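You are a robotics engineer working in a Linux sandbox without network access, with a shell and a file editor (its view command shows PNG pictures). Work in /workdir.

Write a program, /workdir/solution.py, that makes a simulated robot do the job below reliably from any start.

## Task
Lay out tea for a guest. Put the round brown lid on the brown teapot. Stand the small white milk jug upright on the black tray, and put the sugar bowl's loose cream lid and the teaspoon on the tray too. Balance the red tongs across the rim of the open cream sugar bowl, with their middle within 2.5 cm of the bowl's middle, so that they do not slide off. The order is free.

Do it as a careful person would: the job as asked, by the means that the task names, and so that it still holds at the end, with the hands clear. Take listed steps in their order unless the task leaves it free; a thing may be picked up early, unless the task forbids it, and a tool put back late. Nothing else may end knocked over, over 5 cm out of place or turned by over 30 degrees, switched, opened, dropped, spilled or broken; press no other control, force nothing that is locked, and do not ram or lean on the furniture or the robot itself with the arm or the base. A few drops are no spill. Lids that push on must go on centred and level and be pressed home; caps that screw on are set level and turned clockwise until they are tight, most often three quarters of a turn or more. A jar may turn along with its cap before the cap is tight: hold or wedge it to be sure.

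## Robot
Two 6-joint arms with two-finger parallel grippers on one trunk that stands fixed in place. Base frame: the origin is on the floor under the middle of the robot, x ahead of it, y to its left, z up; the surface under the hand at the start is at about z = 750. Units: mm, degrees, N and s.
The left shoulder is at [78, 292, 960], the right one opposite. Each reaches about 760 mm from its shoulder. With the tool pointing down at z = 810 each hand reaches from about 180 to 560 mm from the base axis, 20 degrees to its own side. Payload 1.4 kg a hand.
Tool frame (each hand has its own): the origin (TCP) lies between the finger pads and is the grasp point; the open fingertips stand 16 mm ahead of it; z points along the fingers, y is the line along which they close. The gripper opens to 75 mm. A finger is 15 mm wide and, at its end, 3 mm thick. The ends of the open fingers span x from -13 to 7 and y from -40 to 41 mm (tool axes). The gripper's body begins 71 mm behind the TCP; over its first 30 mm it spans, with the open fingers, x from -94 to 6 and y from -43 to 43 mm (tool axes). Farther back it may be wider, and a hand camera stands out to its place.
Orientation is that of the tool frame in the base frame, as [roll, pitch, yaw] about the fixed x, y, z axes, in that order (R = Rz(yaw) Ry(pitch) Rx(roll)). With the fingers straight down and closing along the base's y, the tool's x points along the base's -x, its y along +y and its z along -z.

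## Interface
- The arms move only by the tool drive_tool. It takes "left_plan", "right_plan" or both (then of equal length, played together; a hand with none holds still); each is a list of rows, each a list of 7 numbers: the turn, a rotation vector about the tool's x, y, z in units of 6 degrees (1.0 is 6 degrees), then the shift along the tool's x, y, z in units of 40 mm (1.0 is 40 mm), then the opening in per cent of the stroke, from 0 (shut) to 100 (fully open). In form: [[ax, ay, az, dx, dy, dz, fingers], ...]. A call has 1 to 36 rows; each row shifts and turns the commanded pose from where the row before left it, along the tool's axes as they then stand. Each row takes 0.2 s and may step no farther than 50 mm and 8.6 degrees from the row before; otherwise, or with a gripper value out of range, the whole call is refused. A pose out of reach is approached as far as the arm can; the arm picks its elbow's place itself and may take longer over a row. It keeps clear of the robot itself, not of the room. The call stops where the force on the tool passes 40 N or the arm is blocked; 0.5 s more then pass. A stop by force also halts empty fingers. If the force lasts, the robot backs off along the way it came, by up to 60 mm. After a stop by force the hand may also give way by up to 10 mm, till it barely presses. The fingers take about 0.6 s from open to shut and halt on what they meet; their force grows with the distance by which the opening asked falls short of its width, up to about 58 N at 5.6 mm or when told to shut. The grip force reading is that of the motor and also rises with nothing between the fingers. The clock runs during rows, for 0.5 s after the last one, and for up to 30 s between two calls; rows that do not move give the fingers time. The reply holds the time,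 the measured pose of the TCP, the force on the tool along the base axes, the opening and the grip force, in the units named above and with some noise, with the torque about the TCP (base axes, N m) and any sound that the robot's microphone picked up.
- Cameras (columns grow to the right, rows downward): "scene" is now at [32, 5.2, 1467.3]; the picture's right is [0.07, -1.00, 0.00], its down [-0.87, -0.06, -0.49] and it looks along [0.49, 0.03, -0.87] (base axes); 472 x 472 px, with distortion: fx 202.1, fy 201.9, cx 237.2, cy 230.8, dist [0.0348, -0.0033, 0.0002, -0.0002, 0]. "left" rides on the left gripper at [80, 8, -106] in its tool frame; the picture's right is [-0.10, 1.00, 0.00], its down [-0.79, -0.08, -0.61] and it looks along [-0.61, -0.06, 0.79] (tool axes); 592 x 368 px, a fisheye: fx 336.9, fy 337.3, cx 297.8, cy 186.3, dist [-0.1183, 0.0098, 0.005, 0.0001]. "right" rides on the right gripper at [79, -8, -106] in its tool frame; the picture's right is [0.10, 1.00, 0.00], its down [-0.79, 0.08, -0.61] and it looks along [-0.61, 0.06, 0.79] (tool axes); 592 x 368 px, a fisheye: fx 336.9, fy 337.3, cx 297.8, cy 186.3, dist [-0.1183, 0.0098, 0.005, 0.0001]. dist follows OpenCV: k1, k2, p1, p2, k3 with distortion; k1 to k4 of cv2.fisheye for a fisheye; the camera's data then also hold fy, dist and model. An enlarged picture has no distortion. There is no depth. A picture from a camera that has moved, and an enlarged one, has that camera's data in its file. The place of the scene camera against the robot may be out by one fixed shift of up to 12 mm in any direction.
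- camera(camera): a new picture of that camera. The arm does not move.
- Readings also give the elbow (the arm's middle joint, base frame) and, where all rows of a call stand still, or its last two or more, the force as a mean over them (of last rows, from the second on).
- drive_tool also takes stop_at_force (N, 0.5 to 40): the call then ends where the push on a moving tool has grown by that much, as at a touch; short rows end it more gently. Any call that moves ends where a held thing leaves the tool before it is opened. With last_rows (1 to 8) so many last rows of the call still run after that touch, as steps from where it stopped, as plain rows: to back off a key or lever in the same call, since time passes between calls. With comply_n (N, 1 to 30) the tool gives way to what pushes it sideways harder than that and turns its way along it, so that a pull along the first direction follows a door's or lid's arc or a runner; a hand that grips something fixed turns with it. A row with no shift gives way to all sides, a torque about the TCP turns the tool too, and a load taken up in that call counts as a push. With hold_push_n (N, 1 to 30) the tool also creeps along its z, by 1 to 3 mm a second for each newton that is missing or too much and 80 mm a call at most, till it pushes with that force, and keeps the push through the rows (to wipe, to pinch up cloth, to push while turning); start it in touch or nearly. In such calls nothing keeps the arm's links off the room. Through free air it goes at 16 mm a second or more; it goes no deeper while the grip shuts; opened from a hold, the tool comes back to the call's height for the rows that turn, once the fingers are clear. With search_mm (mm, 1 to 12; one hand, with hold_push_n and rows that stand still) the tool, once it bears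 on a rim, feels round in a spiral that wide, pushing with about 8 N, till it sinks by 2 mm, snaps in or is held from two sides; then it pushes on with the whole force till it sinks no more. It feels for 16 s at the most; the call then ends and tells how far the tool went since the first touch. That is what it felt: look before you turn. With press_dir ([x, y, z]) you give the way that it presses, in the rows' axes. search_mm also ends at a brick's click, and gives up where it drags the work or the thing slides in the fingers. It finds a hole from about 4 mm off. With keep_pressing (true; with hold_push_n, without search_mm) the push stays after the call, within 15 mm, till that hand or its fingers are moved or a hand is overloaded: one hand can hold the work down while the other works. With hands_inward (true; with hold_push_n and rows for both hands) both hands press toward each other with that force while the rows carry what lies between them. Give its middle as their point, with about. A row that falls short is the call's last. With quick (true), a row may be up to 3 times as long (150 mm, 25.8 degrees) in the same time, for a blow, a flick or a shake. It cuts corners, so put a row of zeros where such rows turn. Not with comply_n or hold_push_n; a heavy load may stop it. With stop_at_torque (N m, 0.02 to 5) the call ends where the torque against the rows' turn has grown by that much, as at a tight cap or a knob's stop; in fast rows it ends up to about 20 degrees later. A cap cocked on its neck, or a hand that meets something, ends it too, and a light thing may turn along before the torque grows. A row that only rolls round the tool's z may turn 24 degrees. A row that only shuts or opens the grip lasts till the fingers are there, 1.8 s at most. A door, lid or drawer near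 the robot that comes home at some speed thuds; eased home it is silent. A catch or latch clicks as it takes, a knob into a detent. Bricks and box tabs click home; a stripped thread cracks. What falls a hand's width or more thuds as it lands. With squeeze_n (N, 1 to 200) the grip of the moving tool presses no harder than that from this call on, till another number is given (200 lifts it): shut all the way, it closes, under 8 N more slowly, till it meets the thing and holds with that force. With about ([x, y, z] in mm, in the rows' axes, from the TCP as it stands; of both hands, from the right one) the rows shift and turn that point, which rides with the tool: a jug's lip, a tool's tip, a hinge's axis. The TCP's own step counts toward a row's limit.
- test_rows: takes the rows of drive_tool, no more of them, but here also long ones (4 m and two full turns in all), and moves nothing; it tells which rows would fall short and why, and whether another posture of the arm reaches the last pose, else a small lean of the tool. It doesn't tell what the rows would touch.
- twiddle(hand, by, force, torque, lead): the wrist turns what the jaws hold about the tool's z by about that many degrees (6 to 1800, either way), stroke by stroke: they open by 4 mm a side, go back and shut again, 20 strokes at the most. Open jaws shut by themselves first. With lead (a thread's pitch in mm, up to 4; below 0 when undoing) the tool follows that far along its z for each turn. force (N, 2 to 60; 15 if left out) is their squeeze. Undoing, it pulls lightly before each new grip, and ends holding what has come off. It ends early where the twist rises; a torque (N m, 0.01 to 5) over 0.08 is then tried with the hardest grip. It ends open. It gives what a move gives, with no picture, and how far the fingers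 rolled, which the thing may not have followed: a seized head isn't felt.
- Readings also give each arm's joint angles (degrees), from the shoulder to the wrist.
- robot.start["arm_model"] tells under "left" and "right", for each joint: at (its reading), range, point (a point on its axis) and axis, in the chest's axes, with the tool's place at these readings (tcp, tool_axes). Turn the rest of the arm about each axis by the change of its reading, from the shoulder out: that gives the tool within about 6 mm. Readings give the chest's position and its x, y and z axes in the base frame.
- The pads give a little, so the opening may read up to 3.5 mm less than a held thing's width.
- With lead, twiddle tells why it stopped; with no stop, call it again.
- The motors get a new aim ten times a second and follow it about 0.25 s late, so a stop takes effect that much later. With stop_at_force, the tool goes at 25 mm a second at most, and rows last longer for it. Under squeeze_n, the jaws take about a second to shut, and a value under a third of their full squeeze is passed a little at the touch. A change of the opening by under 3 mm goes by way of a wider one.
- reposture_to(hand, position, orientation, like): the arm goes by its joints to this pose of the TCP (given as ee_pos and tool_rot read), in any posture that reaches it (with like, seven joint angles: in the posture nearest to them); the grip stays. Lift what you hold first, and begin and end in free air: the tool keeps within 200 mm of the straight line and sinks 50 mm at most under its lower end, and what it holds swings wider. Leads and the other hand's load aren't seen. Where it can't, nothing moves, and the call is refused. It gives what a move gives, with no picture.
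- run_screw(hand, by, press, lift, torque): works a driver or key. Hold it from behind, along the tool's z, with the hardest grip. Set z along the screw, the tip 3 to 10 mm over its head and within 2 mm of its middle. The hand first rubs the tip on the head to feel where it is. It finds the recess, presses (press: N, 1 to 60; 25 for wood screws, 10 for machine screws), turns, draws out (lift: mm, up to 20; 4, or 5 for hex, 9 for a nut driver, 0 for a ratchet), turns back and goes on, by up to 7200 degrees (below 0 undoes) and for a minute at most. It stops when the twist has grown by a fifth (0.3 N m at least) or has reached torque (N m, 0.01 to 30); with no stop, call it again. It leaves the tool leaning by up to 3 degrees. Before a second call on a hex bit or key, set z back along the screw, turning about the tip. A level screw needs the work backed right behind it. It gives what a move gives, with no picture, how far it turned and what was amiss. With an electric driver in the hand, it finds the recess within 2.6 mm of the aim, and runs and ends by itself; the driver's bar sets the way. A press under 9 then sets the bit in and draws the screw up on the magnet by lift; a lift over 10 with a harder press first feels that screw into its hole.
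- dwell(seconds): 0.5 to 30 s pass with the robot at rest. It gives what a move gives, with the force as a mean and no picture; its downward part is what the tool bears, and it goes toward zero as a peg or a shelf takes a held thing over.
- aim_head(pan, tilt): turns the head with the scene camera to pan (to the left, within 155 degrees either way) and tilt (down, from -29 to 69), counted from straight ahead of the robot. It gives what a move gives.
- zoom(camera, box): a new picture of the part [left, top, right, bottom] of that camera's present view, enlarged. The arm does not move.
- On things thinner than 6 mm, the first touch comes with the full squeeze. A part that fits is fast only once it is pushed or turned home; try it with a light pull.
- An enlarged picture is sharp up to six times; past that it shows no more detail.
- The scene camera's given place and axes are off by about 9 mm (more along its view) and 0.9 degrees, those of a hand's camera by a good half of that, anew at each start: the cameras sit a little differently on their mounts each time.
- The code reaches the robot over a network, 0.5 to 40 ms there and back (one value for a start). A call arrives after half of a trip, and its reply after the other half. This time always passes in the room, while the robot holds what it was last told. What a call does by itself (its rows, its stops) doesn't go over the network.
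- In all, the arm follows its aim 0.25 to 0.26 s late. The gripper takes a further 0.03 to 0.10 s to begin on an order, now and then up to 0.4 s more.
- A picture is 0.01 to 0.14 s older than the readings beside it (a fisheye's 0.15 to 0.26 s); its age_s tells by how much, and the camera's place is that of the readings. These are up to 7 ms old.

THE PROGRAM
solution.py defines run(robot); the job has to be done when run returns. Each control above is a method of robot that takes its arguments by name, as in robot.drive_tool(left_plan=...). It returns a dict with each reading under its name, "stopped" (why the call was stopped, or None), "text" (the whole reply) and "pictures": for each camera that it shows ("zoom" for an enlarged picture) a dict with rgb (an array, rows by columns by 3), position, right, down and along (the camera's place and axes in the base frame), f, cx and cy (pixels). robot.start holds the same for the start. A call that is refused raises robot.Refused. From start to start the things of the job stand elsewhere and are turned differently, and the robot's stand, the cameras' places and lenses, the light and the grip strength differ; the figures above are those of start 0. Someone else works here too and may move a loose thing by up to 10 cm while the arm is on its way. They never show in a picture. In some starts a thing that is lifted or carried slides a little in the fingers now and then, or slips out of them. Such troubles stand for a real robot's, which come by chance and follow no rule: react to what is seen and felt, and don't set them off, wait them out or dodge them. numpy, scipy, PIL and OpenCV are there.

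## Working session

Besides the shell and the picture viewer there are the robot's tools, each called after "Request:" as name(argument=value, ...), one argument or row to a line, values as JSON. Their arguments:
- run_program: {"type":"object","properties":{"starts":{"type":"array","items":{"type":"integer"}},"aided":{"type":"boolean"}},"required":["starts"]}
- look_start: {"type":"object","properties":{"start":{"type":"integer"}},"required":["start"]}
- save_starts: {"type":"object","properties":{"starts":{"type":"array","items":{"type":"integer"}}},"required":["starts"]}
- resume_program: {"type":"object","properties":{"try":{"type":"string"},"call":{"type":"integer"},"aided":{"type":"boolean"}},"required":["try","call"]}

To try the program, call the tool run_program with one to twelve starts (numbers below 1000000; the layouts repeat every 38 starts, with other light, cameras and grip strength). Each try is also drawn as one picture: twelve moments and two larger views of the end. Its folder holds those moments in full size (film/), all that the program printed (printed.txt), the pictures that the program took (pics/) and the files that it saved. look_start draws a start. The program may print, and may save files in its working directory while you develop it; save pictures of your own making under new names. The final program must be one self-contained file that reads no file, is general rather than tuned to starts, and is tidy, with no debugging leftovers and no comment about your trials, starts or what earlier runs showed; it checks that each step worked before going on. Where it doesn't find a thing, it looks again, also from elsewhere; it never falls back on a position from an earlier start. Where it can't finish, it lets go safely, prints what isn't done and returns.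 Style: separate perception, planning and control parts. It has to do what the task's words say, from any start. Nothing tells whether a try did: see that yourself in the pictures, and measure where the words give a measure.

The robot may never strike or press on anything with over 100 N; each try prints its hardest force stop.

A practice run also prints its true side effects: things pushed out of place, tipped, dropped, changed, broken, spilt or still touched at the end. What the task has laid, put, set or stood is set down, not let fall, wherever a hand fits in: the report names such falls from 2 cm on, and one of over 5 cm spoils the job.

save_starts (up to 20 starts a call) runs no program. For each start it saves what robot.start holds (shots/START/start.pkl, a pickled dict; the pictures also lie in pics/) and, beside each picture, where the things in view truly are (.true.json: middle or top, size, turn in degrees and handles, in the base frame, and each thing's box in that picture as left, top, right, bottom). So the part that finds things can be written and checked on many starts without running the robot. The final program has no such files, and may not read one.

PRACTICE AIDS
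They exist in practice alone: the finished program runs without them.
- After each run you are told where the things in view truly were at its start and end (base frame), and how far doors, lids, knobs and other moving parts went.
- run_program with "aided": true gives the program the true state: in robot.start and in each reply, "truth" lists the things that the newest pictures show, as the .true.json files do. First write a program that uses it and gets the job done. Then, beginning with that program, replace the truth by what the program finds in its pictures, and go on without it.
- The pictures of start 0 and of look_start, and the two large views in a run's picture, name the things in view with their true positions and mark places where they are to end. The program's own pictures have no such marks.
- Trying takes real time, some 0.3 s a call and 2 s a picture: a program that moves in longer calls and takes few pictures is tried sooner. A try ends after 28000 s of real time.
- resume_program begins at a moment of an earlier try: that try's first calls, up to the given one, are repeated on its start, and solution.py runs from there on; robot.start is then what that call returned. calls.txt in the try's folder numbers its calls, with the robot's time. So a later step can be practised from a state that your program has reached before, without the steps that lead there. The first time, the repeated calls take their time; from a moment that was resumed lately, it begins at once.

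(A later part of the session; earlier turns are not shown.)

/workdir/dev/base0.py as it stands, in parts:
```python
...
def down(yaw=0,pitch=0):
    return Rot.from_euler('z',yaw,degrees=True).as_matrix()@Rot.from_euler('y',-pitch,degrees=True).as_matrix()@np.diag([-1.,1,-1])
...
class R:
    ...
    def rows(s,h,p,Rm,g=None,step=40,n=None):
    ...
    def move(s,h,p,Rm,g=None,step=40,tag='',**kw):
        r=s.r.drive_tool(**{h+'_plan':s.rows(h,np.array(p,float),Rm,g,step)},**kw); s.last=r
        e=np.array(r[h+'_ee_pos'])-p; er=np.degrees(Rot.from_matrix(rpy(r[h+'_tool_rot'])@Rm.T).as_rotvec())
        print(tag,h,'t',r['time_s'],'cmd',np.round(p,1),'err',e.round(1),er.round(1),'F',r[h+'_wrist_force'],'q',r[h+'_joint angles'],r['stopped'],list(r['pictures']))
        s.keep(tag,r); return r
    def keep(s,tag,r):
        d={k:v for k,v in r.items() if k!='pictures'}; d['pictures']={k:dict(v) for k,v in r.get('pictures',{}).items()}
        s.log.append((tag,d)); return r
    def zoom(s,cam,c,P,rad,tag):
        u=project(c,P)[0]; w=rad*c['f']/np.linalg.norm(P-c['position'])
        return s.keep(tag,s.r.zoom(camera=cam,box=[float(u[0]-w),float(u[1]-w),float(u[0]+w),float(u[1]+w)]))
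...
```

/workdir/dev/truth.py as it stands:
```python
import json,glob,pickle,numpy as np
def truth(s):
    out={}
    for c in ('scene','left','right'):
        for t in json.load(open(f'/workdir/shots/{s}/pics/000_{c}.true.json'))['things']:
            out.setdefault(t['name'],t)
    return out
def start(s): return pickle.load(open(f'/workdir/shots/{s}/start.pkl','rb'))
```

Request:
run_program(
  starts=[0,3,10,17],
  aided=true,
)

```text
start 0: the program ran to its end; ended at 76 s after 109 calls; force stops 0; side effects: none; picture: runs/005_start0/film.png
truly, at the start (base frame, mm): teapot lid middle [564.0, 174.0, 770.0], turned 173.0 degrees; teapot middle [627.0, 350.0, 797.0], turned 0.0 degrees; milk jug middle [515.0, 45.0, 800.0], turned 75.0 degrees; tea tray top [372.0, -278.0, 755.0], turned -1.0 degrees; sugar bowl lid middle [650.0, 69.0, 768.0], turned -95.0 degrees; teaspoon middle [332.0, -50.0, 757.0], turned 14.0 degrees; tongs middle [341.0, 410.0, 765.0], turned -90.0 degrees; sugar bowl middle [426.0, 232.0, 782.0], turned 124.0 degrees; leather tray middle [372.0, -278.0, 761.0], turned -1.0 degrees; top desk drawer middle [459.0, 80.0, 613.0], slid to 0.0 (shut 0.0, open 360.0)
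truly, at the end (base frame, mm): teapot lid middle [564.0, 174.0, 770.0], turned 173.0 degrees; teapot middle [627.0, 350.0, 797.0], turned 0.0 degrees; milk jug middle [515.0, 45.0, 800.0], turned 75.0 degrees; tea tray top [372.0, -278.0, 755.0], turned -1.0 degrees; sugar bowl lid middle [650.0, 69.0, 768.0], turned -95.0 degrees; teaspoon middle [332.0, -50.0, 757.0], turned 14.0 degrees; tongs middle [341.0, 410.0, 765.0], turned -90.0 degrees; sugar bowl middle [426.0, 232.0, 782.0], turned 124.0 degrees; leather tray middle [372.0, -278.0, 761.0], turned -1.0 degrees; top desk drawer middle [459.0, 80.0, 613.0], slid to 0.0 (shut 0.0, open 360.0); kettle lid button middle [802.0, 5.0, 898.0], slid to -0.0 (shut 0.0, open 3.0); cleaning cloth middle [695.0, -261.0, 755.0], its own corners [[547.0, -212.0, 751.0], [683.0, -395.0, 751.0], [826.0, -320.0, 754.0], [694.0, -142.0, 773.0]], 66% lying open; kettle lid middle [813.0, 76.0, 896.0], turned to 0.0 degrees (shut 0.0, open 80.0); kettle switch middle [801.0, -1.0, 765.0], turned to 0.0 degrees (shut 0.0, open 14.0); electric kettle middle [811.0, 60.0, 824.0], turned -99.0 degrees; stoneware cup middle [769.0, 187.0, 785.0], turned 111.0 degrees
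truly, parts that move: top desk drawer slides from 0 (shut) to 360 (open) mm: 0 at the start, 0 to 0 on the way, 0 at the end; kettle lid turns from 0 (shut) to 80 (open) degrees: 0 at the start, 0 to 0 on the way, 0 at the end; kettle lid button slides from 0 (shut) to 3 (open) mm: -0 at the start, -0 to -0 on the way, -0 at the end; kettle switch turns from 0 (shut) to 14 (open) degrees: 0 at the start, 0 to 0 on the way, 0 at the end; desk light switch rocker turns from -7 (shut) to 7 (open) degrees: 7 at the start, 7 to 7 on the way, 7 at the end
 [6.1, 32.3, 0.0, 82.7, 16.0, 94.5, 4.0] None []
mv left t 32.9 cmd [620 250 900] err [ 1.3 -0.1  9.8] [-0.3 -1.  -0.1] F [0.9, -0.6, 2.3] q [6.1, 33.9, 0.0, 89.3, 6.0, 94.5, 4.1] None []
mv left t 35.6 cmd [560 100 930] err [-1.   1.8  2.2] [-0.2 -0.5  0.2] F [-11.7, 5.5, -2.9] q [21.8, 43.3, 0.0, 58.4, 47.9, 91.1, 1.8] None []
mv left t 38.4 cmd [450 250 930] err [ 3.   0.1 -4.2] [ 0.2  0.2 -0.5] F [5.4, -0.6, 1.6] q [6.6, 39.6, 0.0, 63.6, 77.0, 90.2, 6.1] None []
grip left t 40.2 cmd [450 250 930] err [ 2.9  0.4 -4.2] [ 0.2  0.2 -0.4] F [5.8, -0.1, 0.5] q [6.6, 39.6, 0.0, 63.6, 77.0, 90.2, 6.1] None []
grip left t 42.5 cmd [450 250 930] err [ 1.8  1.  -4.1] [ 0.2  0.4 -0.3] F [3.0, -0.2, -0.1] q [6.5, 39.6, 0.0, 63.6, 77.2, 90.2, 6.2] None []
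grip left t 44.7 cmd [450 250 930] err [ 1.   0.8 -5.2] [ 0.1  0.4 -0.3] F [5.8, -0.2, 0.9] q [6.5, 39.3, 0.0, 64.3, 76.8, 90.1, 6.2] None []
grip left t 47.0 cmd [450 250 930] err [ 0.7  0.6 -5.2] [ 0.2  0.5 -0.2] F [2.5, -0.4, -0.3] q [6.5, 39.3, 0.0, 64.3, 76.9, 90.1, 6.4] None []
grip left t 49.1 cmd [450 250 930] err [ 0.8  0.5 -5.1] [ 0.   0.5 -0.2] F [5.4, -1.2, 1.0] q [6.5, 39.3, 0.0, 64.3, 76.8, 90.0, 6.3] None []
park left t 52.8 cmd [ 220  480 1000] err [-0.8  0.4 -1.7] [-0.4  0.6 -0. ] F [0.4, -1.5, -3.8] q [-48.0, 3.4, 0.0, 97.1, 80.3, 90.1, -3.0] None []
mv right t 55.5 cmd [ 380 -100  950] err [0.7 2.3 5. ] [ 0.9 -0.6 -0.6] F [-8.0, -5.5, -2.9] q [31.8, 33.9, 0.0, 66.0, 79.1, 89.5, 2.4] None []
mv right t 57.4 cmd [430   0 930] err [ -1.7 -34.8   9.7] [ 5.  -5.8 -5.6] F [-13.1, -8.7, -7.4] q [35.5, 48.6, 0.0, 43.9, 79.8, 89.6, 1.1] None []
mv right t 60.2 cmd [430   0 930] err [-17.  -42.5   2.5] [ 1.5 -1.9 -4.7] F [7.0, 4.5, 0.8] q [32.6, 46.2, 0.0, 50.5, 80.9, 89.8, 37.2] None []
mv right t 64.1 cmd [430   0 930] err [-17.2 -44.3   3.1] [ 1.7 -1.6 -5.4] F [7.3, 5.2, 0.8] q [39.3, 46.3, 0.0, 50.1, 81.3, 89.9, -35.3] None []
mv right t 67.1 cmd [500  50 950] err [-28.  -56.   12.2] [ 0.4 -0.1 -4.3] F [-9.2, -6.2, -3.8] q [35.4, 50.3, 0.0, 36.4, 73.1, 89.7, -0.1] None []
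mv right t 69.5 cmd [560  50 950] err [-24.  -61.6   4.5] [-0.4  0.6 -4.5] F [10.2, 6.4, 2.4] q [31.3, 45.2, 0.0, 51.4, 49.1, 90.4, 0.6] None []
mv right t 71.7 cmd [600  50 950] err [-23.7 -64.    1.7] [-0.4  0.7 -5.3] F [0.3, 1.2, -0.4] q [28.9, 38.9, 0.0, 70.1, 21.7, 89.4, -0.5] None []
mv right t 74.9 cmd [430   0 930] err [ -1.1 -33.3   9.1] [ 5.  -5.9 -5.1] F [-9.2, -8.1, -5.8] q [35.7, 48.9, 0.0, 43.4, 79.9, 89.7, 0.8] None []

start 3: the program ran to its end; ended at 75 s after 109 calls; force stops 0; side effects: none; picture: runs/005_start3/film.png
truly, at the start (base frame, mm): teapot lid middle [552.0, 225.0, 770.0], turned 73.0 degrees; teapot middle [679.0, 453.0, 797.0], turned 180.0 degrees; milk jug middle [558.0, -60.0, 800.0], turned 0.0 degrees; tea tray top [410.0, -270.0, 755.0], turned -90.0 degrees; sugar bowl lid middle [567.0, 121.0, 768.0], turned 11.0 degrees; teaspoon middle [400.0, 59.0, 757.0], turned -12.0 degrees; tongs middle [346.0, 349.0, 765.0], turned -90.0 degrees; sugar bowl middle [429.0, 190.0, 782.0], turned 102.0 degrees; leather tray middle [410.0, -270.0, 761.0], turned -90.0 degrees; top desk drawer middle [459.0, 80.0, 613.0], slid to 0.0 (shut 0.0, open 360.0)
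truly, at the end (base frame, mm): teapot lid middle [552.0, 225.0, 770.0], turned 73.0 degrees; teapot middle [679.0, 453.0, 797.0], turned 180.0 degrees; milk jug middle [558.0, -60.0, 800.0], turned 0.0 degrees; tea tray top [410.0, -270.0, 755.0], turned -90.0 degrees; sugar bowl lid middle [567.0, 121.0, 768.0], turned 11.0 degrees; teaspoon middle [400.0, 59.0, 757.0], turned -12.0 degrees; tongs middle [346.0, 349.0, 765.0], turned -90.0 degrees; sugar bowl middle [429.0, 190.0, 782.0], turned 102.0 degrees; leather tray middle [410.0, -270.0, 761.0], turned -90.0 degrees; top desk drawer middle [459.0, 80.0, 613.0], slid to 0.0 (shut 0.0, open 360.0); cleaning cloth middle [695.0, -261.0, 755.0], its own corners [[547.0, -212.0, 751.0], [683.0, -395.0, 751.0], [826.0, -320.0, 754.0], [694.0, -142.0, 773.0]], 66% lying open; kettle lid button middle [802.0, 5.0, 898.0], slid to -0.0 (shut 0.0, open 3.0); kettle lid middle [813.0, 77.0, 896.0], turned to 0.0 degrees (shut 0.0, open 80.0); kettle switch middle [801.0, -1.0, 765.0], turned to 0.0 degrees (shut 0.0, open 14.0); electric kettle middle [811.0, 60.0, 824.0], turned -99.0 degrees
truly, parts that move: top desk drawer slides from 0 (shut) to 360 (open) mm: 0 at the start, 0 to 0 on the way, 0 at the end; kettle lid turns from 0 (shut) to 80 (open) degrees: 0 at the start, 0 to 0 on the way, 0 at the end; kettle lid button slides from 0 (shut) to 3 (open) mm: -0 at the start, -0 to -0 on the way, -0 at the end; kettle switch turns from 0 (shut) to 14 (open) degrees: 0 at the start, 0 to 0 on the way, 0 at the end; desk light switch rocker turns from -7 (shut) to 7 (open) degrees: 7 at the start, 7 to 7 on the way, 7 at the end
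[6.1, 32.7, 0.0, 82.0, 16.1, 94.2, 4.1] None []
mv left t 32.5 cmd [620 250 900] err [ 1.6 -1.1 10.2] [-0.6 -0.9 -0.3] F [-1.7, 0.0, 3.0] q [6.1, 33.9, 0.0, 89.1, 6.2, 94.2, 4.1] None []
mv left t 35.0 cmd [560 100 930] err [-0.4  4.2  4. ] [ 0.1 -0.4  0.6] F [-11.1, 5.2, -2.7] q [21.7, 43.4, 0.0, 57.6, 48.7, 91.4, 1.8] None []
mv left t 37.8 cmd [450 250 930] err [ 2.6 -1.1 -2.9] [ 0.2  0.4 -0.4] F [7.2, -1.0, 0.5] q [6.8, 39.8, 0.0, 62.9, 77.6, 90.2, 6.4] None []
grip left t 39.5 cmd [450 250 930] err [ 2.6 -0.6 -2.9] [ 0.2  0.4 -0.3] F [6.8, -1.3, 0.8] q [6.7, 39.8, 0.0, 63.0, 77.6, 90.2, 6.4] None []
grip left t 41.7 cmd [450 250 930] err [-0.1 -0.3 -3.2] [ 0.2  0.5 -0.2] F [6.2, -0.9, 0.5] q [6.7, 39.3, 0.0, 64.0, 77.3, 90.2, 6.5] None []
grip left t 44.0 cmd [450 250 930] err [-0.4 -0.5 -3.1] [ 0.3  0.6 -0.2] F [2.4, -0.2, 0.1] q [6.7, 39.3, 0.0, 63.9, 77.4, 90.2, 6.5] None []
grip left t 46.2 cmd [450 250 930] err [-0.5 -0.7 -3. ] [ 0.2  0.6 -0.3] F [2.1, -0.6, -0.9] q [6.7, 39.3, 0.0, 63.9, 77.4, 90.2, 6.5] None []
grip left t 48.5 cmd [450 250 930] err [-0.3 -0.3 -2.9] [ 0.2  0.6 -0. ] F [2.9, -0.2, -1.1] q [6.7, 39.3, 0.0, 63.9, 77.4, 90.2, 6.6] None []
park left t 52.2 cmd [ 220  480 1000] err [-2.8  1.7 -2.3] [-0.3  0.7 -0. ] F [2.3, 2.1, 0.1] q [-48.3, 3.2, 0.0, 97.4, 80.0, 90.4, -3.3] None []
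mv right t 55.0 cmd [ 380 -100  950] err [-0.6  1.8  2.2] [ 0.1 -0.3 -0.2] F [-6.3, -5.3, -3.6] q [32.0, 34.3, 0.0, 66.2, 79.3, 90.0, 2.2] None []
mv right t 56.9 cmd [430   0 930] err [-23.6 -50.4  12.5] [ 0.4 -0.6 -5.2] F [-9.5, -7.2, -4.6] q [35.7, 49.6, 0.0, 42.2, 87.5, 90.0, 0.9] None []
mv right t 59.6 cmd [430   0 930] err [-27.4 -50.    3.5] [-0.2  0.5 -4.5] F [-1.6, -0.5, -2.3] q [32.5, 46.1, 0.0, 50.8, 83.7, 89.9, 37.0] None []
mv right t 63.5 cmd [430   0 930] err [-26.1 -51.5   3.8] [-0.4  0.4 -5.5] F [4.6, 4.4, 1.6] q [39.3, 46.4, 0.0, 50.0, 84.0, 90.1, -35.2] None []
mv right t 66.5 cmd [500  50 950] err [-25.  -57.4  12.2] [ 0.3  0.1 -4.7] F [-9.2, -6.9, -3.7] q [35.1, 51.5, 0.0, 34.1, 74.3, 89.6, -0.1] None []
mv right t 68.8 cmd [560  50 950] err [-24.9 -60.7   3.5] [-0.3  0.4 -4.7] F [10.7, 6.4, 3.0] q [31.5, 44.7, 0.0, 52.5, 48.2, 90.7, 0.9] None []
mv right t 70.9 cmd [600  50 950] err [-24.7 -63.9   1.2] [-0.2  0.7 -5.4] F [-0.2, 0.2, -0.8] q [28.8, 38.6, 0.0, 70.8, 21.3, 89.3, -0.4] None []
mv right t 74.0 cmd [430   0 930] err [-24.6 -52.4  13.3] [ 0.7 -0.9 -5.2] F [5.6, 3.4, 2.0] q [35.6, 48.2, 0.0, 44.4, 86.3, 90.0, 0.7] None []

start 10: the program ran to its end; ended at 77 s after 109 calls; force stops 0; side effects: none; picture: runs/005_start10/film.png
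truly, at the start (base frame, mm): teapot lid middle [576.0, 179.0, 770.0], turned 115.0 degrees; teapot middle [577.0, 350.0, 797.0], turned 0.0 degrees; milk jug middle [538.0, -68.0, 800.0], turned 94.0 degrees; tea tray top [332.0, -256.0, 755.0], turned 97.0 degrees; sugar bowl lid middle [535.0, 68.0, 768.0], turned -79.0 degrees; teaspoon middle [404.0, 21.0, 757.0], turned 93.0 degrees; tongs middle [379.0, 464.0, 765.0], turned -90.0 degrees; sugar bowl middle [312.0, 206.0, 782.0], turned 9.0 degrees; leather tray middle [332.0, -256.0, 761.0], turned 97.0 degrees; top desk drawer middle [409.0, 80.0, 613.0], slid to 0.0 (shut 0.0, open 360.0); stoneware cup middle [719.0, 275.0, 785.0], turned 44.0 degrees; stoneware cup middle [719.0, 187.0, 785.0], turned 111.0 degrees
truly, at the end (base frame, mm): teapot lid middle [576.0, 179.0, 770.0], turned 115.0 degrees; teapot middle [577.0, 350.0, 797.0], turned 0.0 degrees; milk jug middle [538.0, -68.0, 800.0], turned 94.0 degrees; tea tray top [332.0, -256.0, 755.0], turned 97.0 degrees; sugar bowl lid middle [535.0, 68.0, 768.0], turned -79.0 degrees; teaspoon middle [404.0, 21.0, 757.0], turned 93.0 degrees; tongs middle [379.0, 464.0, 765.0], turned -90.0 degrees; sugar bowl middle [312.0, 206.0, 782.0], turned 9.0 degrees; leather tray middle [332.0, -256.0, 761.0], turned 97.0 degrees; kettle lid button middle [752.0, 5.0, 898.0], slid to -0.0 (shut 0.0, open 3.0); top desk drawer middle [409.0, 80.0, 613.0], slid to 0.0 (shut 0.0, open 360.0); cleaning cloth middle [645.0, -261.0, 755.0], its own corners [[497.0, -212.0, 751.0], [633.0, -395.0, 751.0], [776.0, -320.0, 754.0], [644.0, -142.0, 773.0]], 66% lying open; kettle lid middle [763.0, 76.0, 896.0], turned to 0.0 degrees (shut 0.0, open 80.0);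 kettle switch middle [751.0, -1.0, 765.0], turned to 0.0 degrees (shut 0.0, open 14.0); electric kettle middle [761.0, 60.0, 824.0], turned -99.0 degrees; stoneware cup middle [719.0, 187.0, 785.0], turned 111.0 degrees
truly, parts that move: top desk drawer slides from 0 (shut) to 360 (open) mm: 0 at the start, 0 to 0 on the way, 0 at the end; kettle lid turns from 0 (shut) to 80 (open) degrees: 0 at the start, 0 to 0 on the way, 0 at the end; kettle lid button slides from 0 (shut) to 3 (open) mm: -0 at the start, -0 to -0 on the way, -0 at the end; kettle switch turns from 0 (shut) to 14 (open) degrees: 0 at the start, 0 to 0 on the way, 0 at the end; desk light switch rocker turns from -7 (shut) to 7 (open) degrees: 7 at the start, 7 to 7 on the way, 7 at the end
 [6.1, 32.8, 0.0, 81.7, 16.6, 94.3, 4.2] None []
mv left t 33.5 cmd [620 250 900] err [ 2.  -0.7  9.4] [-0.5 -0.7 -0.1] F [0.2, -0.1, 2.5] q [6.1, 34.2, 0.0, 88.7, 6.5, 94.3, 4.2] None []
mv left t 36.1 cmd [560 100 930] err [-0.1  1.6  4.3] [-0.2 -0.5  0.6] F [-11.2, 5.2, -3.1] q [21.9, 43.5, 0.0, 57.5, 48.5, 91.2, 2.1] None []
mv left t 38.9 cmd [450 250 930] err [ 1.2  0.  -3.9] [ 0.   0.2 -0.4] F [10.5, -0.8, 3.0] q [6.6, 39.2, 0.0, 64.2, 76.8, 90.0, 6.2] None []
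grip left t 40.6 cmd [450 250 930] err [ 1.3  0.6 -3.9] [ 0.   0.2 -0.3] F [6.0, -0.6, 1.7] q [6.5, 39.1, 0.0, 64.3, 76.8, 90.0, 6.2] None []
grip left t 43.0 cmd [450 250 930] err [-0.3  0.2 -3.5] [ 0.1  0.6 -0.1] F [0.6, -0.8, -0.8] q [6.6, 39.2, 0.0, 64.3, 77.1, 90.1, 6.5] None []
grip left t 45.3 cmd [450 250 930] err [ 0.   0.5 -3.4] [ 0.   0.5 -0.1] F [4.0, -0.4, -0.1] q [6.5, 39.1, 0.0, 64.3, 77.1, 90.0, 6.4] None []
grip left t 47.6 cmd [450 250 930] err [-0.3 -0.1 -3.3] [ 0.1  0.5 -0.2] F [3.7, -0.9, 0.2] q [6.6, 39.1, 0.0, 64.3, 77.1, 90.0, 6.5] None []
grip left t 50.0 cmd [450 250 930] err [-0.3  0.2 -3.3] [-0.1  0.5 -0.1] F [4.6, -1.7, 0.7] q [6.5, 39.1, 0.0, 64.3, 77.1, 89.9, 6.4] None []
park left t 53.7 cmd [ 220  480 1000] err [-1.2 -1.9 -3.5] [-0.5  0.8  0.3] F [-0.3, -2.3, -3.8] q [-47.7, 3.1, 0.0, 97.9, 79.9, 90.2, -2.4] None []
mv right t 56.4 cmd [ 380 -100  950] err [-0.6 -0.7  1.6] [ 0.3 -0.4 -0.4] F [-6.3, -4.0, -3.3] q [31.7, 33.7, 0.0, 67.2, 78.6, 90.0, 2.1] None []
mv right t 58.4 cmd [430   0 930] err [-24.5 -48.4  11.6] [ 0.4 -0.6 -5.4] F [-0.6, -2.0, -1.0] q [35.9, 49.8, 0.0, 42.1, 87.4, 90.0, 1.3] None []
mv right t 61.2 cmd [430   0 930] err [-25.9 -47.5   3.5] [-0.6  0.6 -4.5] F [3.4, 2.8, 0.0] q [32.7, 47.5, 0.0, 48.4, 85.0, 90.1, 37.3] None []
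mv right t 65.1 cmd [430   0 930] err [-23.6 -49.1   4.6] [-0.3  0.4 -5.5] F [6.1, 3.4, 1.8] q [39.3, 47.7, 0.0, 47.6, 85.2, 90.0, -35.2] None []
mv right t 68.1 cmd [500  50 950] err [-24.  -54.1  11.4] [ 0.2  0.2 -4.3] F [1.4, 0.1, 0.5] q [35.3, 53.6, 0.0, 30.4, 76.1, 89.6, -0.3] None []
mv right t 70.3 cmd [560  50 950] err [-22.9 -58.3   2.5] [-0.4  0.7 -4. ] F [10.0, 6.8, 3.0] q [31.5, 46.2, 0.0, 50.0, 49.6, 90.2, 0.5] None []
mv right t 72.4 cmd [600  50 950] err [-22.6 -62.5   0.9] [-0.5  0.9 -5. ] F [0.2, 0.5, 0.3] q [28.9, 39.6, 0.0, 69.1, 22.3, 89.2, -0.6] None []
mv right t 75.8 cmd [430   0 930] err [-24.7 -50.2  10.4] [ 0.2 -0.3 -4.7] F [-8.1, -7.0, -3.7] q [35.8, 49.7, 0.0, 42.5, 87.4, 90.1, 0.6] None []

start 17: the program ran to its end; ended at 78 s after 109 calls; force stops 0; side effects: none; picture: runs/005_start17/film.png
truly, at the start (base frame, mm): teapot lid middle [575.0, 227.0, 770.0], turned -176.0 degrees; teapot middle [677.0, 350.0, 797.0], turned 0.0 degrees; milk jug middle [608.0, -60.0, 800.0], turned 0.0 degrees; tea tray top [402.0, -271.0, 755.0], turned 85.0 degrees; sugar bowl lid middle [591.0, 34.0, 768.0], turned 85.0 degrees; teaspoon middle [461.0, 38.0, 757.0], turned 6.0 degrees; tongs middle [389.0, 338.0, 765.0], turned -90.0 degrees; sugar bowl middle [454.0, 131.0, 782.0], turned 162.0 degrees; leather tray middle [402.0, -271.0, 761.0], turned 85.0 degrees; top desk drawer middle [509.0, 80.0, 613.0], slid to 0.0 (shut 0.0, open 360.0)
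truly, at the end (base frame, mm): teapot lid middle [575.0, 227.0, 770.0], turned -176.0 degrees; teapot middle [677.0, 350.0, 797.0], turned 0.0 degrees; milk jug middle [608.0, -60.0, 800.0], turned 0.0 degrees; tea tray top [402.0, -271.0, 755.0], turned 85.0 degrees; sugar bowl lid middle [591.0, 34.0, 768.0], turned 85.0 degrees; teaspoon middle [461.0, 38.0, 757.0], turned 6.0 degrees; tongs middle [389.0, 338.0, 765.0], turned -90.0 degrees; sugar bowl middle [454.0, 131.0, 782.0], turned 162.0 degrees; leather tray middle [402.0, -271.0, 761.0], turned 85.0 degrees; top desk drawer middle [509.0, 80.0, 613.0], slid to 0.0 (shut 0.0, open 360.0); cleaning cloth middle [745.0, -261.0, 755.0], its own corners [[597.0, -212.0, 751.0], [733.0, -395.0, 751.0], [876.0, -320.0, 754.0], [744.0, -142.0, 773.0]], 66% lying open
truly, parts that move: top desk drawer slides from 0 (shut) to 360 (open) mm: 0 at the start, 0 to 0 on the way, 0 at the end; kettle lid turns from 0 (shut) to 80 (open) degrees: 0 at the start, 0 to 0 on the way, 0 at the end; kettle lid button slides from 0 (shut) to 3 (open) mm: -0 at the start, -0 to -0 on the way, -0 at the end; kettle switch turns from 0 (shut) to 14 (open) degrees: 0 at the start, 0 to 0 on the way, 0 at the end; desk light switch rocker turns from -7 (shut) to 7 (open) degrees: 7 at the start, 7 to 7 on the way, 7 at the end
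-0.7, 1.1] q [6.2, 32.7, 0.0, 81.7, 16.8, 94.3, 4.1] None []
mv left t 34.2 cmd [620 250 900] err [ 1.4 -2.4  8.7] [-0.4 -0.7 -0.4] F [-0.6, 0.3, 2.6] q [6.3, 34.2, 0.0, 88.9, 6.4, 94.4, 4.1] None []
mv left t 36.8 cmd [560 100 930] err [0.2 1.1 4.1] [-0.  -0.8  0.7] F [-10.9, 4.2, -2.7] q [22.0, 43.4, 0.0, 57.8, 48.1, 91.6, 2.2] None []
mv left t 39.6 cmd [450 250 930] err [ 0.5 -0.6 -4.4] [ 0.1  0.4 -0.5] F [3.6, -0.1, -0.4] q [6.7, 39.2, 0.0, 64.3, 76.9, 90.0, 6.2] None []
grip left t 41.5 cmd [450 250 930] err [ 0.3 -0.2 -3.9] [ 0.1  0.3 -0.4] F [5.6, -0.6, 0.1] q [6.7, 39.1, 0.0, 64.4, 76.8, 90.1, 6.3] None []
grip left t 43.9 cmd [450 250 930] err [-0.3 -0.1 -3.9] [ 0.2  0.5 -0.2] F [5.0, -0.4, 0.9] q [6.7, 39.1, 0.0, 64.4, 77.1, 90.1, 6.4] None []
grip left t 46.2 cmd [450 250 930] err [-0.5 -0.2 -4. ] [ 0.1  0.6 -0.1] F [5.6, -1.1, 1.3] q [6.7, 39.1, 0.0, 64.4, 77.1, 90.1, 6.5] None []
grip left t 48.6 cmd [450 250 930] err [-0.6  0.1 -4. ] [ 0.1  0.6 -0.2] F [4.3, -0.4, 0.8] q [6.6, 39.1, 0.0, 64.5, 77.1, 90.1, 6.5] None []
grip left t 51.0 cmd [450 250 930] err [-0.7 -0.2 -4. ] [ 0.1  0.6 -0.2] F [2.8, 0.3, 1.0] q [6.7, 39.0, 0.0, 64.5, 77.1, 90.1, 6.5] None []
park left t 54.8 cmd [ 220  480 1000] err [-1.9 -0.7 -4. ] [-0.4  0.6  0.1] F [2.6, 1.4, -0.5] q [-48.0, 3.0, 0.0, 98.0, 79.7, 90.1, -2.9] None []
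mv right t 57.6 cmd [ 380 -100  950] err [-2.  -0.2  2. ] [ 0.2 -0.4 -0.6] F [-7.7, -6.5, -3.0] q [31.9, 33.4, 0.0, 67.6, 78.5, 90.1, 2.4] None []
mv right t 59.6 cmd [430   0 930] err [-23.4 -49.   12.2] [ 0.6 -0.7 -5.2] F [-7.5, -7.0, -2.9] q [35.8, 49.7, 0.0, 42.1, 87.3, 90.0, 1.0] None []
mv right t 62.4 cmd [430   0 930] err [-25.5 -46.5   5.1] [-0.1  0.5 -4. ] F [6.0, 4.1, 2.3] q [32.7, 47.4, 0.0, 48.1, 84.9, 89.8, 36.7] None []
mv right t 66.5 cmd [430   0 930] err [-24.2 -48.9   4.1] [-0.2  0.4 -5.4] F [8.7, 6.9, 2.1] q [39.3, 47.5, 0.0, 48.1, 84.8, 89.9, -35.2] None []
mv right t 69.6 cmd [500  50 950] err [-22.5 -51.6  12.7] [ 0.7 -0.4 -4.1] F [6.9, 5.3, 2.4] q [35.5, 53.6, 0.0, 30.2, 75.6, 89.6, -0.3] None []
mv right t 71.8 cmd [560  50 950] err [-22.1 -57.    4.9] [-0.3  0.5 -3.9] F [8.2, 6.3, 2.2] q [31.6, 46.6, 0.0, 48.9, 50.1, 90.3, 0.5] None []
mv right t 74.1 cmd [600  50 950] err [-22.1 -60.3   2.4] [-0.3  0.7 -4.9] F [9.4, 6.5, 1.9] q [29.0, 39.8, 0.0, 68.5, 22.5, 89.1, -0.6] None []
mv right t 77.3 cmd [430   0 930] err [-24.1 -49.7  13.4] [ 0.5 -0.9 -4.7] F [1.0, 0.5, 0.8] q [35.8, 49.2, 0.0, 42.6, 87.2, 90.1, 0.5] None []
```

```bash
ls /workdir/runs
```

```text
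002_start1
004_start1
005_start0
005_start10
005_start17
005_start3
```

```bash
cd /workdir; python3 -c "
import pickle,cv2,numpy as np
L=pickle.load(open('runs/005_start3/log.pkl','rb'))
for i,(t,d) in enumerate(L):
    if t=='mv':
        ls=[l for l in d['text'].split('\n') if not l.startswith(('left_','right_','chest','head','time'))]
        if len(ls)>1: print(i,ls,d['stopped'])
print([k for k in L[-3][1]])
ims=[p['rgb'] for t,d in L for p in d['pictures'].values() if t=='cam left']
z=[p for t,d in L for p in d['pictures'].values() if t=='zoom left']
print({k:(v if k!='rgb' else v.shape) for k,v in z[0].items()})
sel=[ims[i] for i in (1,2,4,8,9,11)]+[cv2.resize(z[i]['rgb'],(592,368)) for i in (0,2,4)]
cv2.imwrite('v/a.png',np.vstack([np.hstack(sel[i*3:i*3+3]) for i in range(3)])[:,:,::-1])
"
```

```text
67 ['right hand out of reach, approached as far as the arm can: row 2 (row 2: joint 4 at its end (1 is at the shoulder); short by 20.0 mm and 2.0 degrees)', "right joints allow a turn about the tool's z of: [120.0, -120.0]"] None
['stopped', 'text', 'time_s', 'left_ee_pos', 'left_tool_rot', 'left_wrist_force', 'left_torque', 'left_finger_gap', 'left_gripper_force', 'left_joint angles', 'left_elbow', 'right_ee_pos', 'right_tool_rot', 'right_wrist_force', 'right_torque', 'right_finger_gap', 'right_gripper_force', 'right_joint angles', 'right_elbow', "right joints allow a turn about the tool's z of", 'chest position', 'chest axes', 'head pan, tilt', 'truth', 'pictures']
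{'position': array([ 371.3,  257.9, 1032.3]), 'right': array([0.1034, 0.9946, 0.0031]), 'down': array([ 0.791 , -0.0841,  0.606 ]), 'along': array([ 0.603 , -0.0602, -0.7954]), 'f': 677.1, 'cx': 289.9, 'cy': 358.2, 'age_s': 0.203, 'rgb': (592, 592, 3)}
```

View /workdir/v/a.png

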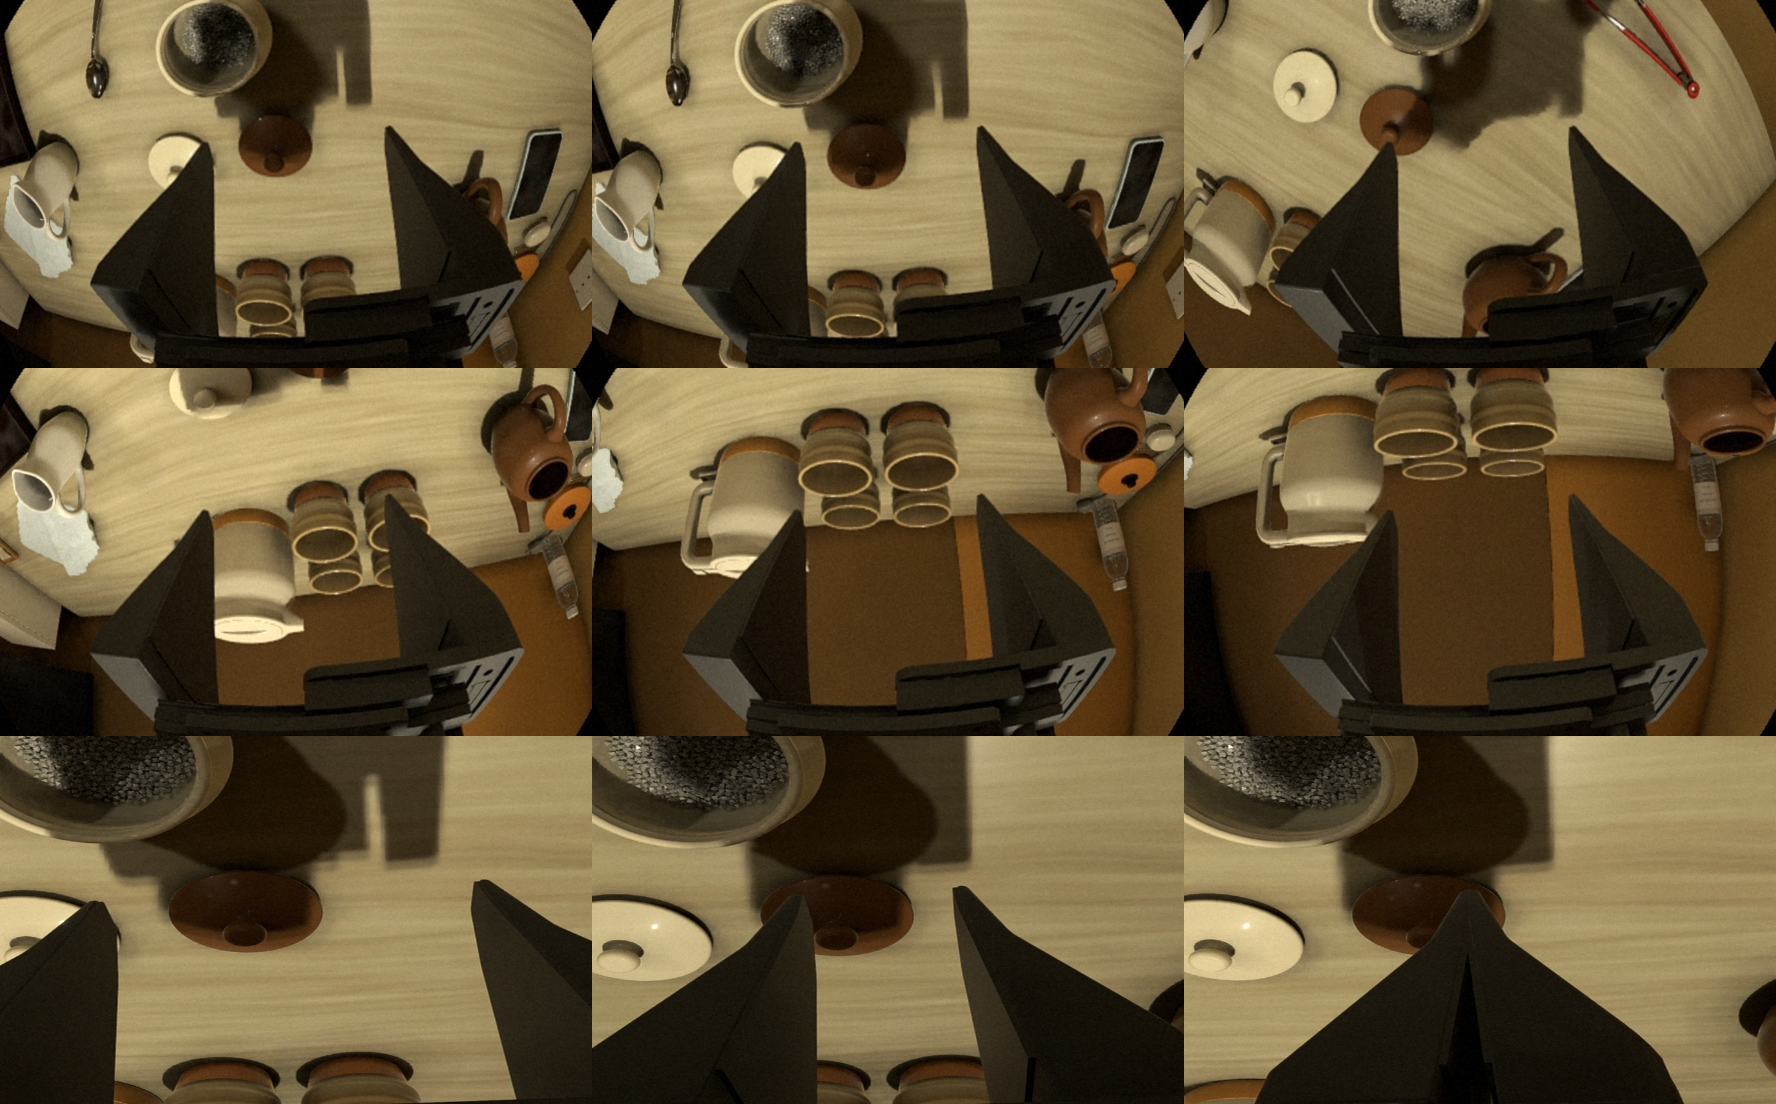

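```bash
cd /workdir; cat > dev/geo.py <<'EOF'
import numpy as np, cv2, pickle, json
from scipy.spatial.transform import Rotation as Rot
from scipy.optimize import least_squares
from scipy.ndimage import map_coordinates
UP=np.array([0,0,1.])
def rpy(a): return Rot.from_euler('xyz',a,degrees=True).as_matrix()
def rv(v): return Rot.from_rotvec(np.radians(v)).as_matrix()
def torv(R): return np.degrees(Rot.from_matrix(R).as_rotvec())
class Cam:
    def __init__(s,p):
        s.p=p; s.rgb=p['rgb']; s.pos=np.array(p['position'],float)
        U,_,V=np.linalg.svd(np.c_[p['right'],p['down'],p['along']]); s.R=U@V
        s.f=p['f']; s.fy=p.get('fy',p['f']); s.c=np.array([p['cx'],p['cy']]); s.k=p.get('dist'); s.fish=p.get('model')=='fisheye'
    def moved(s,dp,dr):
        import copy; o=copy.copy(s); o.pos=s.pos+dp; o.R=rv(dr)@s.R; return o
    def project(s,P):
        Q=(np.asarray(P,float)-s.pos)@s.R; x,y,z=Q[...,0],Q[...,1],Q[...,2]; k=s.k
        if s.fish:
            r=np.hypot(x,y);t=np.arctan2(r,z)
            q=t*(1+k[0]*t**2+k[1]*t**4+k[2]*t**6+k[3]*t**8)/np.maximum(r,1e-9);u,v=x*q,y*q
        else:
            u,v=x/z,y/z
            if k is not None:
                r2=u*u+v*v;q=1+k[0]*r2+k[1]*r2*r2+k[4]*r2**3
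                u,v=u*q+2*k[2]*u*v+k[3]*(r2+2*u*u),v*q+k[2]*(r2+2*v*v)+2*k[3]*u*v
        return np.stack([s.c[0]+s.f*u,s.c[1]+s.fy*v],-1)
    def ray(s,uv):
        uv=np.atleast_2d(np.asarray(uv,float)); n=(uv-s.c)/[s.f,s.fy]
        if s.fish:
            rd=np.linalg.norm(n,axis=1); t=rd.copy(); k=s.k
            for _ in range(30): t=rd/(1+k[0]*t**2+k[1]*t**4+k[2]*t**6+k[3]*t**8)
            d=np.c_[n*(np.sin(t)/np.maximum(rd,1e-9))[:,None],np.cos(t)]
        else:
            if s.k is not None: n=cv2.undistortPoints(n[:,None],np.eye(3),np.array(s.k))[:,0]
            d=np.c_[n,np.ones(len(n))]; d/=np.linalg.norm(d,axis=1)[:,None]
        return d@s.R.T
    def onplane(s,uv,z):
        d=s.ray(uv); return s.pos+d*((z-s.pos[2])/d[:,2])[:,None]
    def ortho(s,x0,x1,y0,y1,z,mm=1.):
        X,Y=np.meshgrid(np.arange(x1,x0,-mm),np.arange(y1,y0,-mm),indexing='ij')
        P=np.stack([X,Y,np.full_like(X,z,dtype=float)],-1); uv=s.project(P).astype(np.float32)
        ok=(uv[...,0]>=0)&(uv[...,0]<s.rgb.shape[1]-1)&(uv[...,1]>=0)&(uv[...,1]<s.rgb.shape[0]-1)&((P-s.pos)@s.R[:,2]>0)
        return cv2.remap(s.rgb,uv[...,0],uv[...,1],cv2.INTER_LINEAR)*ok[...,None],ok
def torus(cam,C,R0,a,phi,az=None,side=1):
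    az=a if az is None else az
    rad=np.c_[np.cos(phi),np.sin(phi),0*phi]; P=C+R0*rad
    for _ in range(2):
        v=P-cam.pos; nr=-v[:,2]*side*np.sign(-v[:,2]); nz=(v*rad).sum(1)*side*np.sign(-v[:,2])
        q=np.sqrt((a*nr)**2+(az*nz)**2)+1e-9
        P=C+R0*rad+(a*a*nr/q)[:,None]*rad+(az*az*nz/q)[:,None]*UP
    return P
def load(run): return pickle.load(open(f'/workdir/runs/{run}/log.pkl','rb'))
def pic(d): return Cam(next(iter(d['pictures'].values())))
def draw(im,uv,s=1,col=(0,255,0)):
    for u in np.atleast_2d(uv):
        if np.all(np.abs(u)<1e4): cv2.circle(im,tuple(np.round(((u+.5)*s-.5)*16).astype(int)),14,col,-1,cv2.LINE_AA,4)
def save(name,ims,n):
    ims=list(ims); h=max(i.shape[0] for i in ims); w=max(i.shape[1] for i in ims)
    ims=[np.pad(i,((0,h-i.shape[0]),(0,w-i.shape[1]),(0,0))) for i in ims]
    ims+=[ims[0]*0]*(-len(ims)%n)
    cv2.imwrite('/workdir/v/'+name+'.png',np.vstack([np.hstack(ims[i:i+n]) for i in range(0,len(ims),n)])[:,:,::-1])
EOF
cat > dev/a1.py <<'EOF'
import sys; sys.path.insert(0,'/workdir/dev')
from geo import *
from truth import *
ims=[]
for s in (0,10):
    L=load(f'005_start{s}'); T=truth(s)
    acc=0;w=0
    for t,d in L:
        if t=='tile':
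            o,ok=pic(d).ortho(160,860,-540,640,750,1.); acc=acc+o.astype(float); w=w+ok
    im=(acc/np.maximum(w,1)[...,None]).astype(np.uint8)
    for n,t in T.items():
        if 'centre' in t: draw(im,np.array([640-t['centre'][1],860-t['centre'][0]]))
    ims.append(im)
save('a',ims,1)
EOF
python3 dev/a1.py
```

```text
(no output)
```

View /workdir/v/a.png

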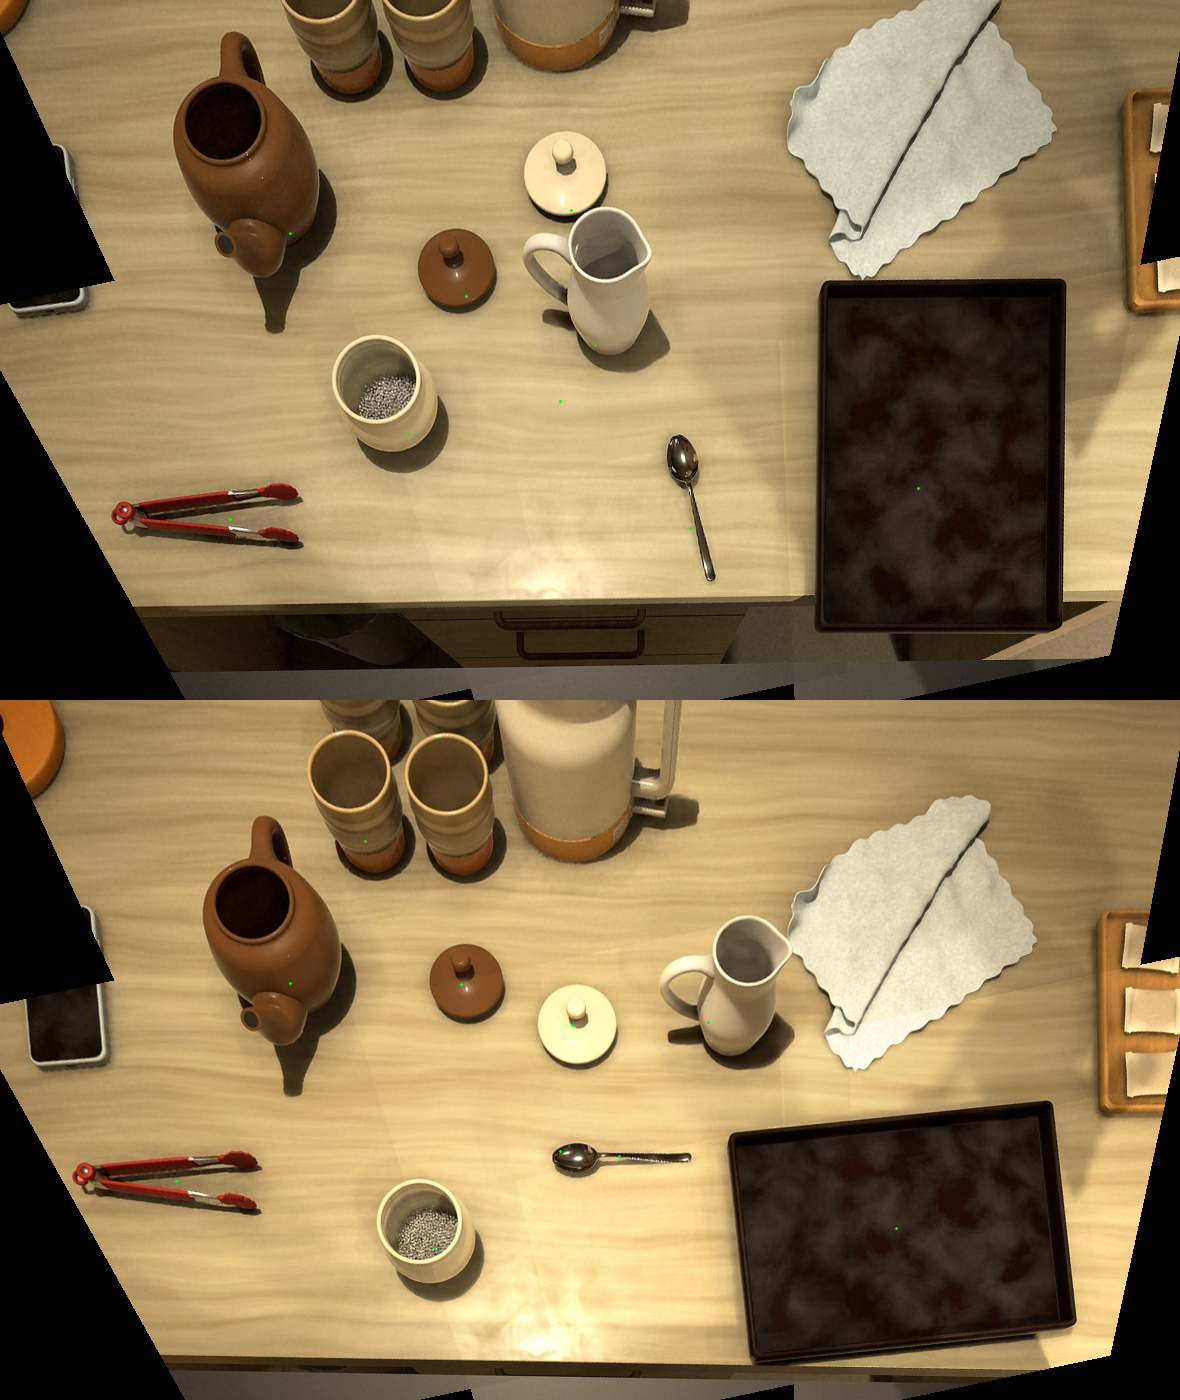

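```bash
cd /workdir; cat > dev/kin.py <<'EOF'
from geo import *
class Kin:
    def __init__(s,start,h):
        m=start['arm_model'][h]; k=[0,1,3,4,5,6]; C=np.array(start['chest axes']).T; c=np.array(start['chest position'])
        s.at=np.array(m['at'])[k]; s.rng=np.array(m['range'])[k]
        s.pt=np.array(m['point'])[k]@C.T+c; s.ax=np.array(m['axis'])[k]@C.T; s.ax/=np.linalg.norm(s.ax,axis=1)[:,None]
        s.tcp=C@np.array(m['tcp'])+c; U,_,V=np.linalg.svd(C@np.array(m['tool_axes']).T); s.R=U@V
    def fk(s,q,jac=False):
        R=np.eye(3);t=np.zeros(3);A=[];P=[]
        for i in range(6):
            A.append(R@s.ax[i]);P.append(R@s.pt[i]+t)
            Ri=cv2.Rodrigues(s.ax[i]*np.radians(q[i]-s.at[i]))[0]
            t=t+R@(s.pt[i]-Ri@s.pt[i]);R=R@Ri
        p=R@s.tcp+t
        if jac:
            A=np.array(A);P=np.array(P); return p,R@s.R,np.r_[np.cross(A,p-P).T,A.T],P,A
        return p,R@s.R
def joints(d,h): return np.array(d[h+'_joint angles'])[[0,1,3,4,5,6]]
EOF
python3 -c "
import sys; sys.path.insert(0,'dev')
from kin import *
from truth import *
np.set_printoptions(precision=2,suppress=True)
for s in (0,3):
  for h in ('left','right'):
    K=Kin(start(s),h); L=load(f'005_start{s}')
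    E=[]
    for t,d in L:
        if t=='mv':
            p,R=K.fk(joints(d,h)); E.append(np.r_[p-d[h+'_ee_pos'],torv(R@rpy(d[h+'_tool_rot']).T)])
    print(np.abs(E).max(0))
    p,R,J,P,A=K.fk([0,0,90,90,90,0],True); print(p,R,P,A,sep='\n') if s==0 else 0
"
cat > dev/e3.py <<'EOF'
def run(robot):
    s=R(robot); import builtins
    T={t['name']:t for t in robot.start['truth']}
    a=s.rows('left',np.array([220,480,1000.]),down(45),n=12); b=s.rows('right',np.array([220,-480,1000.]),down(-45),n=12)
    s.keep('park',robot.drive_tool(left_plan=a,right_plan=b))
    s.keep('head',robot.aim_head(pan=12,tilt=56))
    r=s.keep('scene',robot.camera(camera='scene')); c=r['pictures']['scene']
    T={t['name']:t for t in r['truth']}
    def see(h,names,rad=70):
        robot.dwell(seconds=0.5)
        r=s.keep('cam '+h,robot.camera(camera=h))
        for n in names: s.zoom(h,r['pictures'][h],np.array(T[n]['centre']),rad*(1.6 if n in('teapot','tongs','milk jug','teaspoon') else 1),n)
    s.move('left',[380,330,950],down(0,20)); see('left',[])
    s.move('left',[330,300,900],down(0,0)); see('left',['tongs'])
    s.move('left',[400,400,920],down(0,40)); 
    s.move('left',[470,380,830],down(0,45)); see('left',['teapot'])
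    s.move('left',[470,330,830],down(-30,45)); see('left',['teapot lid','sugar bowl lid'],50)
    s.move('left',[470,330,920],down(-30,45));
    s.move('left',[330,420,920],down(0,20));
    s.move('left',[330,420,810],down(-30,20)); see('left',['tongs','sugar bowl'])
    s.move('left',[330,420,950],down(0,20));
    s.move('left',[220,480,1000],down(45))
    s.move('right',[380,-200,920],down(30,30))
    s.move('right',[450,-170,830],down(40,45)); see('right',['milk jug'])
    s.move('right',[350,-100,830],down(40,35)); see('right',['teaspoon','sugar bowl'])
    s.zoom('scene',c,np.array([300,-130,880.]),130,'hand')
    s.save()
EOF
sed -i 's/        print(tag,h,/        open("out.txt","a").write(" ".join(map(str,(tag,h,/; s/list(r\[.pictures.\]))$/list(r["pictures"]))))+"\\n")/' dev/base0.py; grep -n out.txt dev/base0.py
cat dev/base0.py dev/e3.py > solution.py; python3 -m py_compile solution.py
```

```text
[0.43 0.57 0.53 0.12 0.14 0.12]
[ 281.02  300.11 1043.66]
[[-1.  0.  0.]
 [ 0.  1.  0.]
 [-0.  0. -1.]]
[[  60.06  300.09  919.1 ]
 [  80.06  300.05  960.  ]
 [  80.03  300.07 1223.96]
 [ 325.07  299.98 1284.05]
 [ 364.52  299.97 1210.04]
 [ 325.09  300.02 1174.75]]
[[ 0.  0. -1.]
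 [ 0.  1.  0.]
 [ 0.  1.  0.]
 [ 0.  1.  0.]
 [ 1. -0.  0.]
 [-0. -0.  1.]]
[0.34 0.55 0.77 0.1  0.12 0.12]
[ 281.03 -299.97 1043.69]
[[-1.  0.  0.]
 [ 0.  1.  0.]
 [-0.  0. -1.]]
[[  59.94 -299.91  919.1 ]
 [  79.99 -299.89  960.  ]
 [  79.9  -299.83 1224.01]
 [ 324.94 -299.96 1283.98]
 [ 364.44 -299.99 1209.99]
 [ 324.99 -299.92 1174.67]]
[[ 0.  0.  1.]
 [ 0.  1.  0.]
 [ 0.  1. -0.]
 [ 0.  1. -0.]
 [-1.  0. -0.]
 [ 0.  0. -1.]]
[0.48 0.6  0.79 0.12 0.13 0.1 ]
[0.44 0.59 0.47 0.08 0.17 0.11]
35:        open("out.txt","a").write(" ".join(map(str,(tag,h,'t',r['time_s'],'cmd',np.round(p,1),'err',e.round(1),er.round(1),'F',r[h+'_wrist_force'],'q',r[h+'_joint angles'],r['stopped'],list(r["pictures"]))))+"\n")
```

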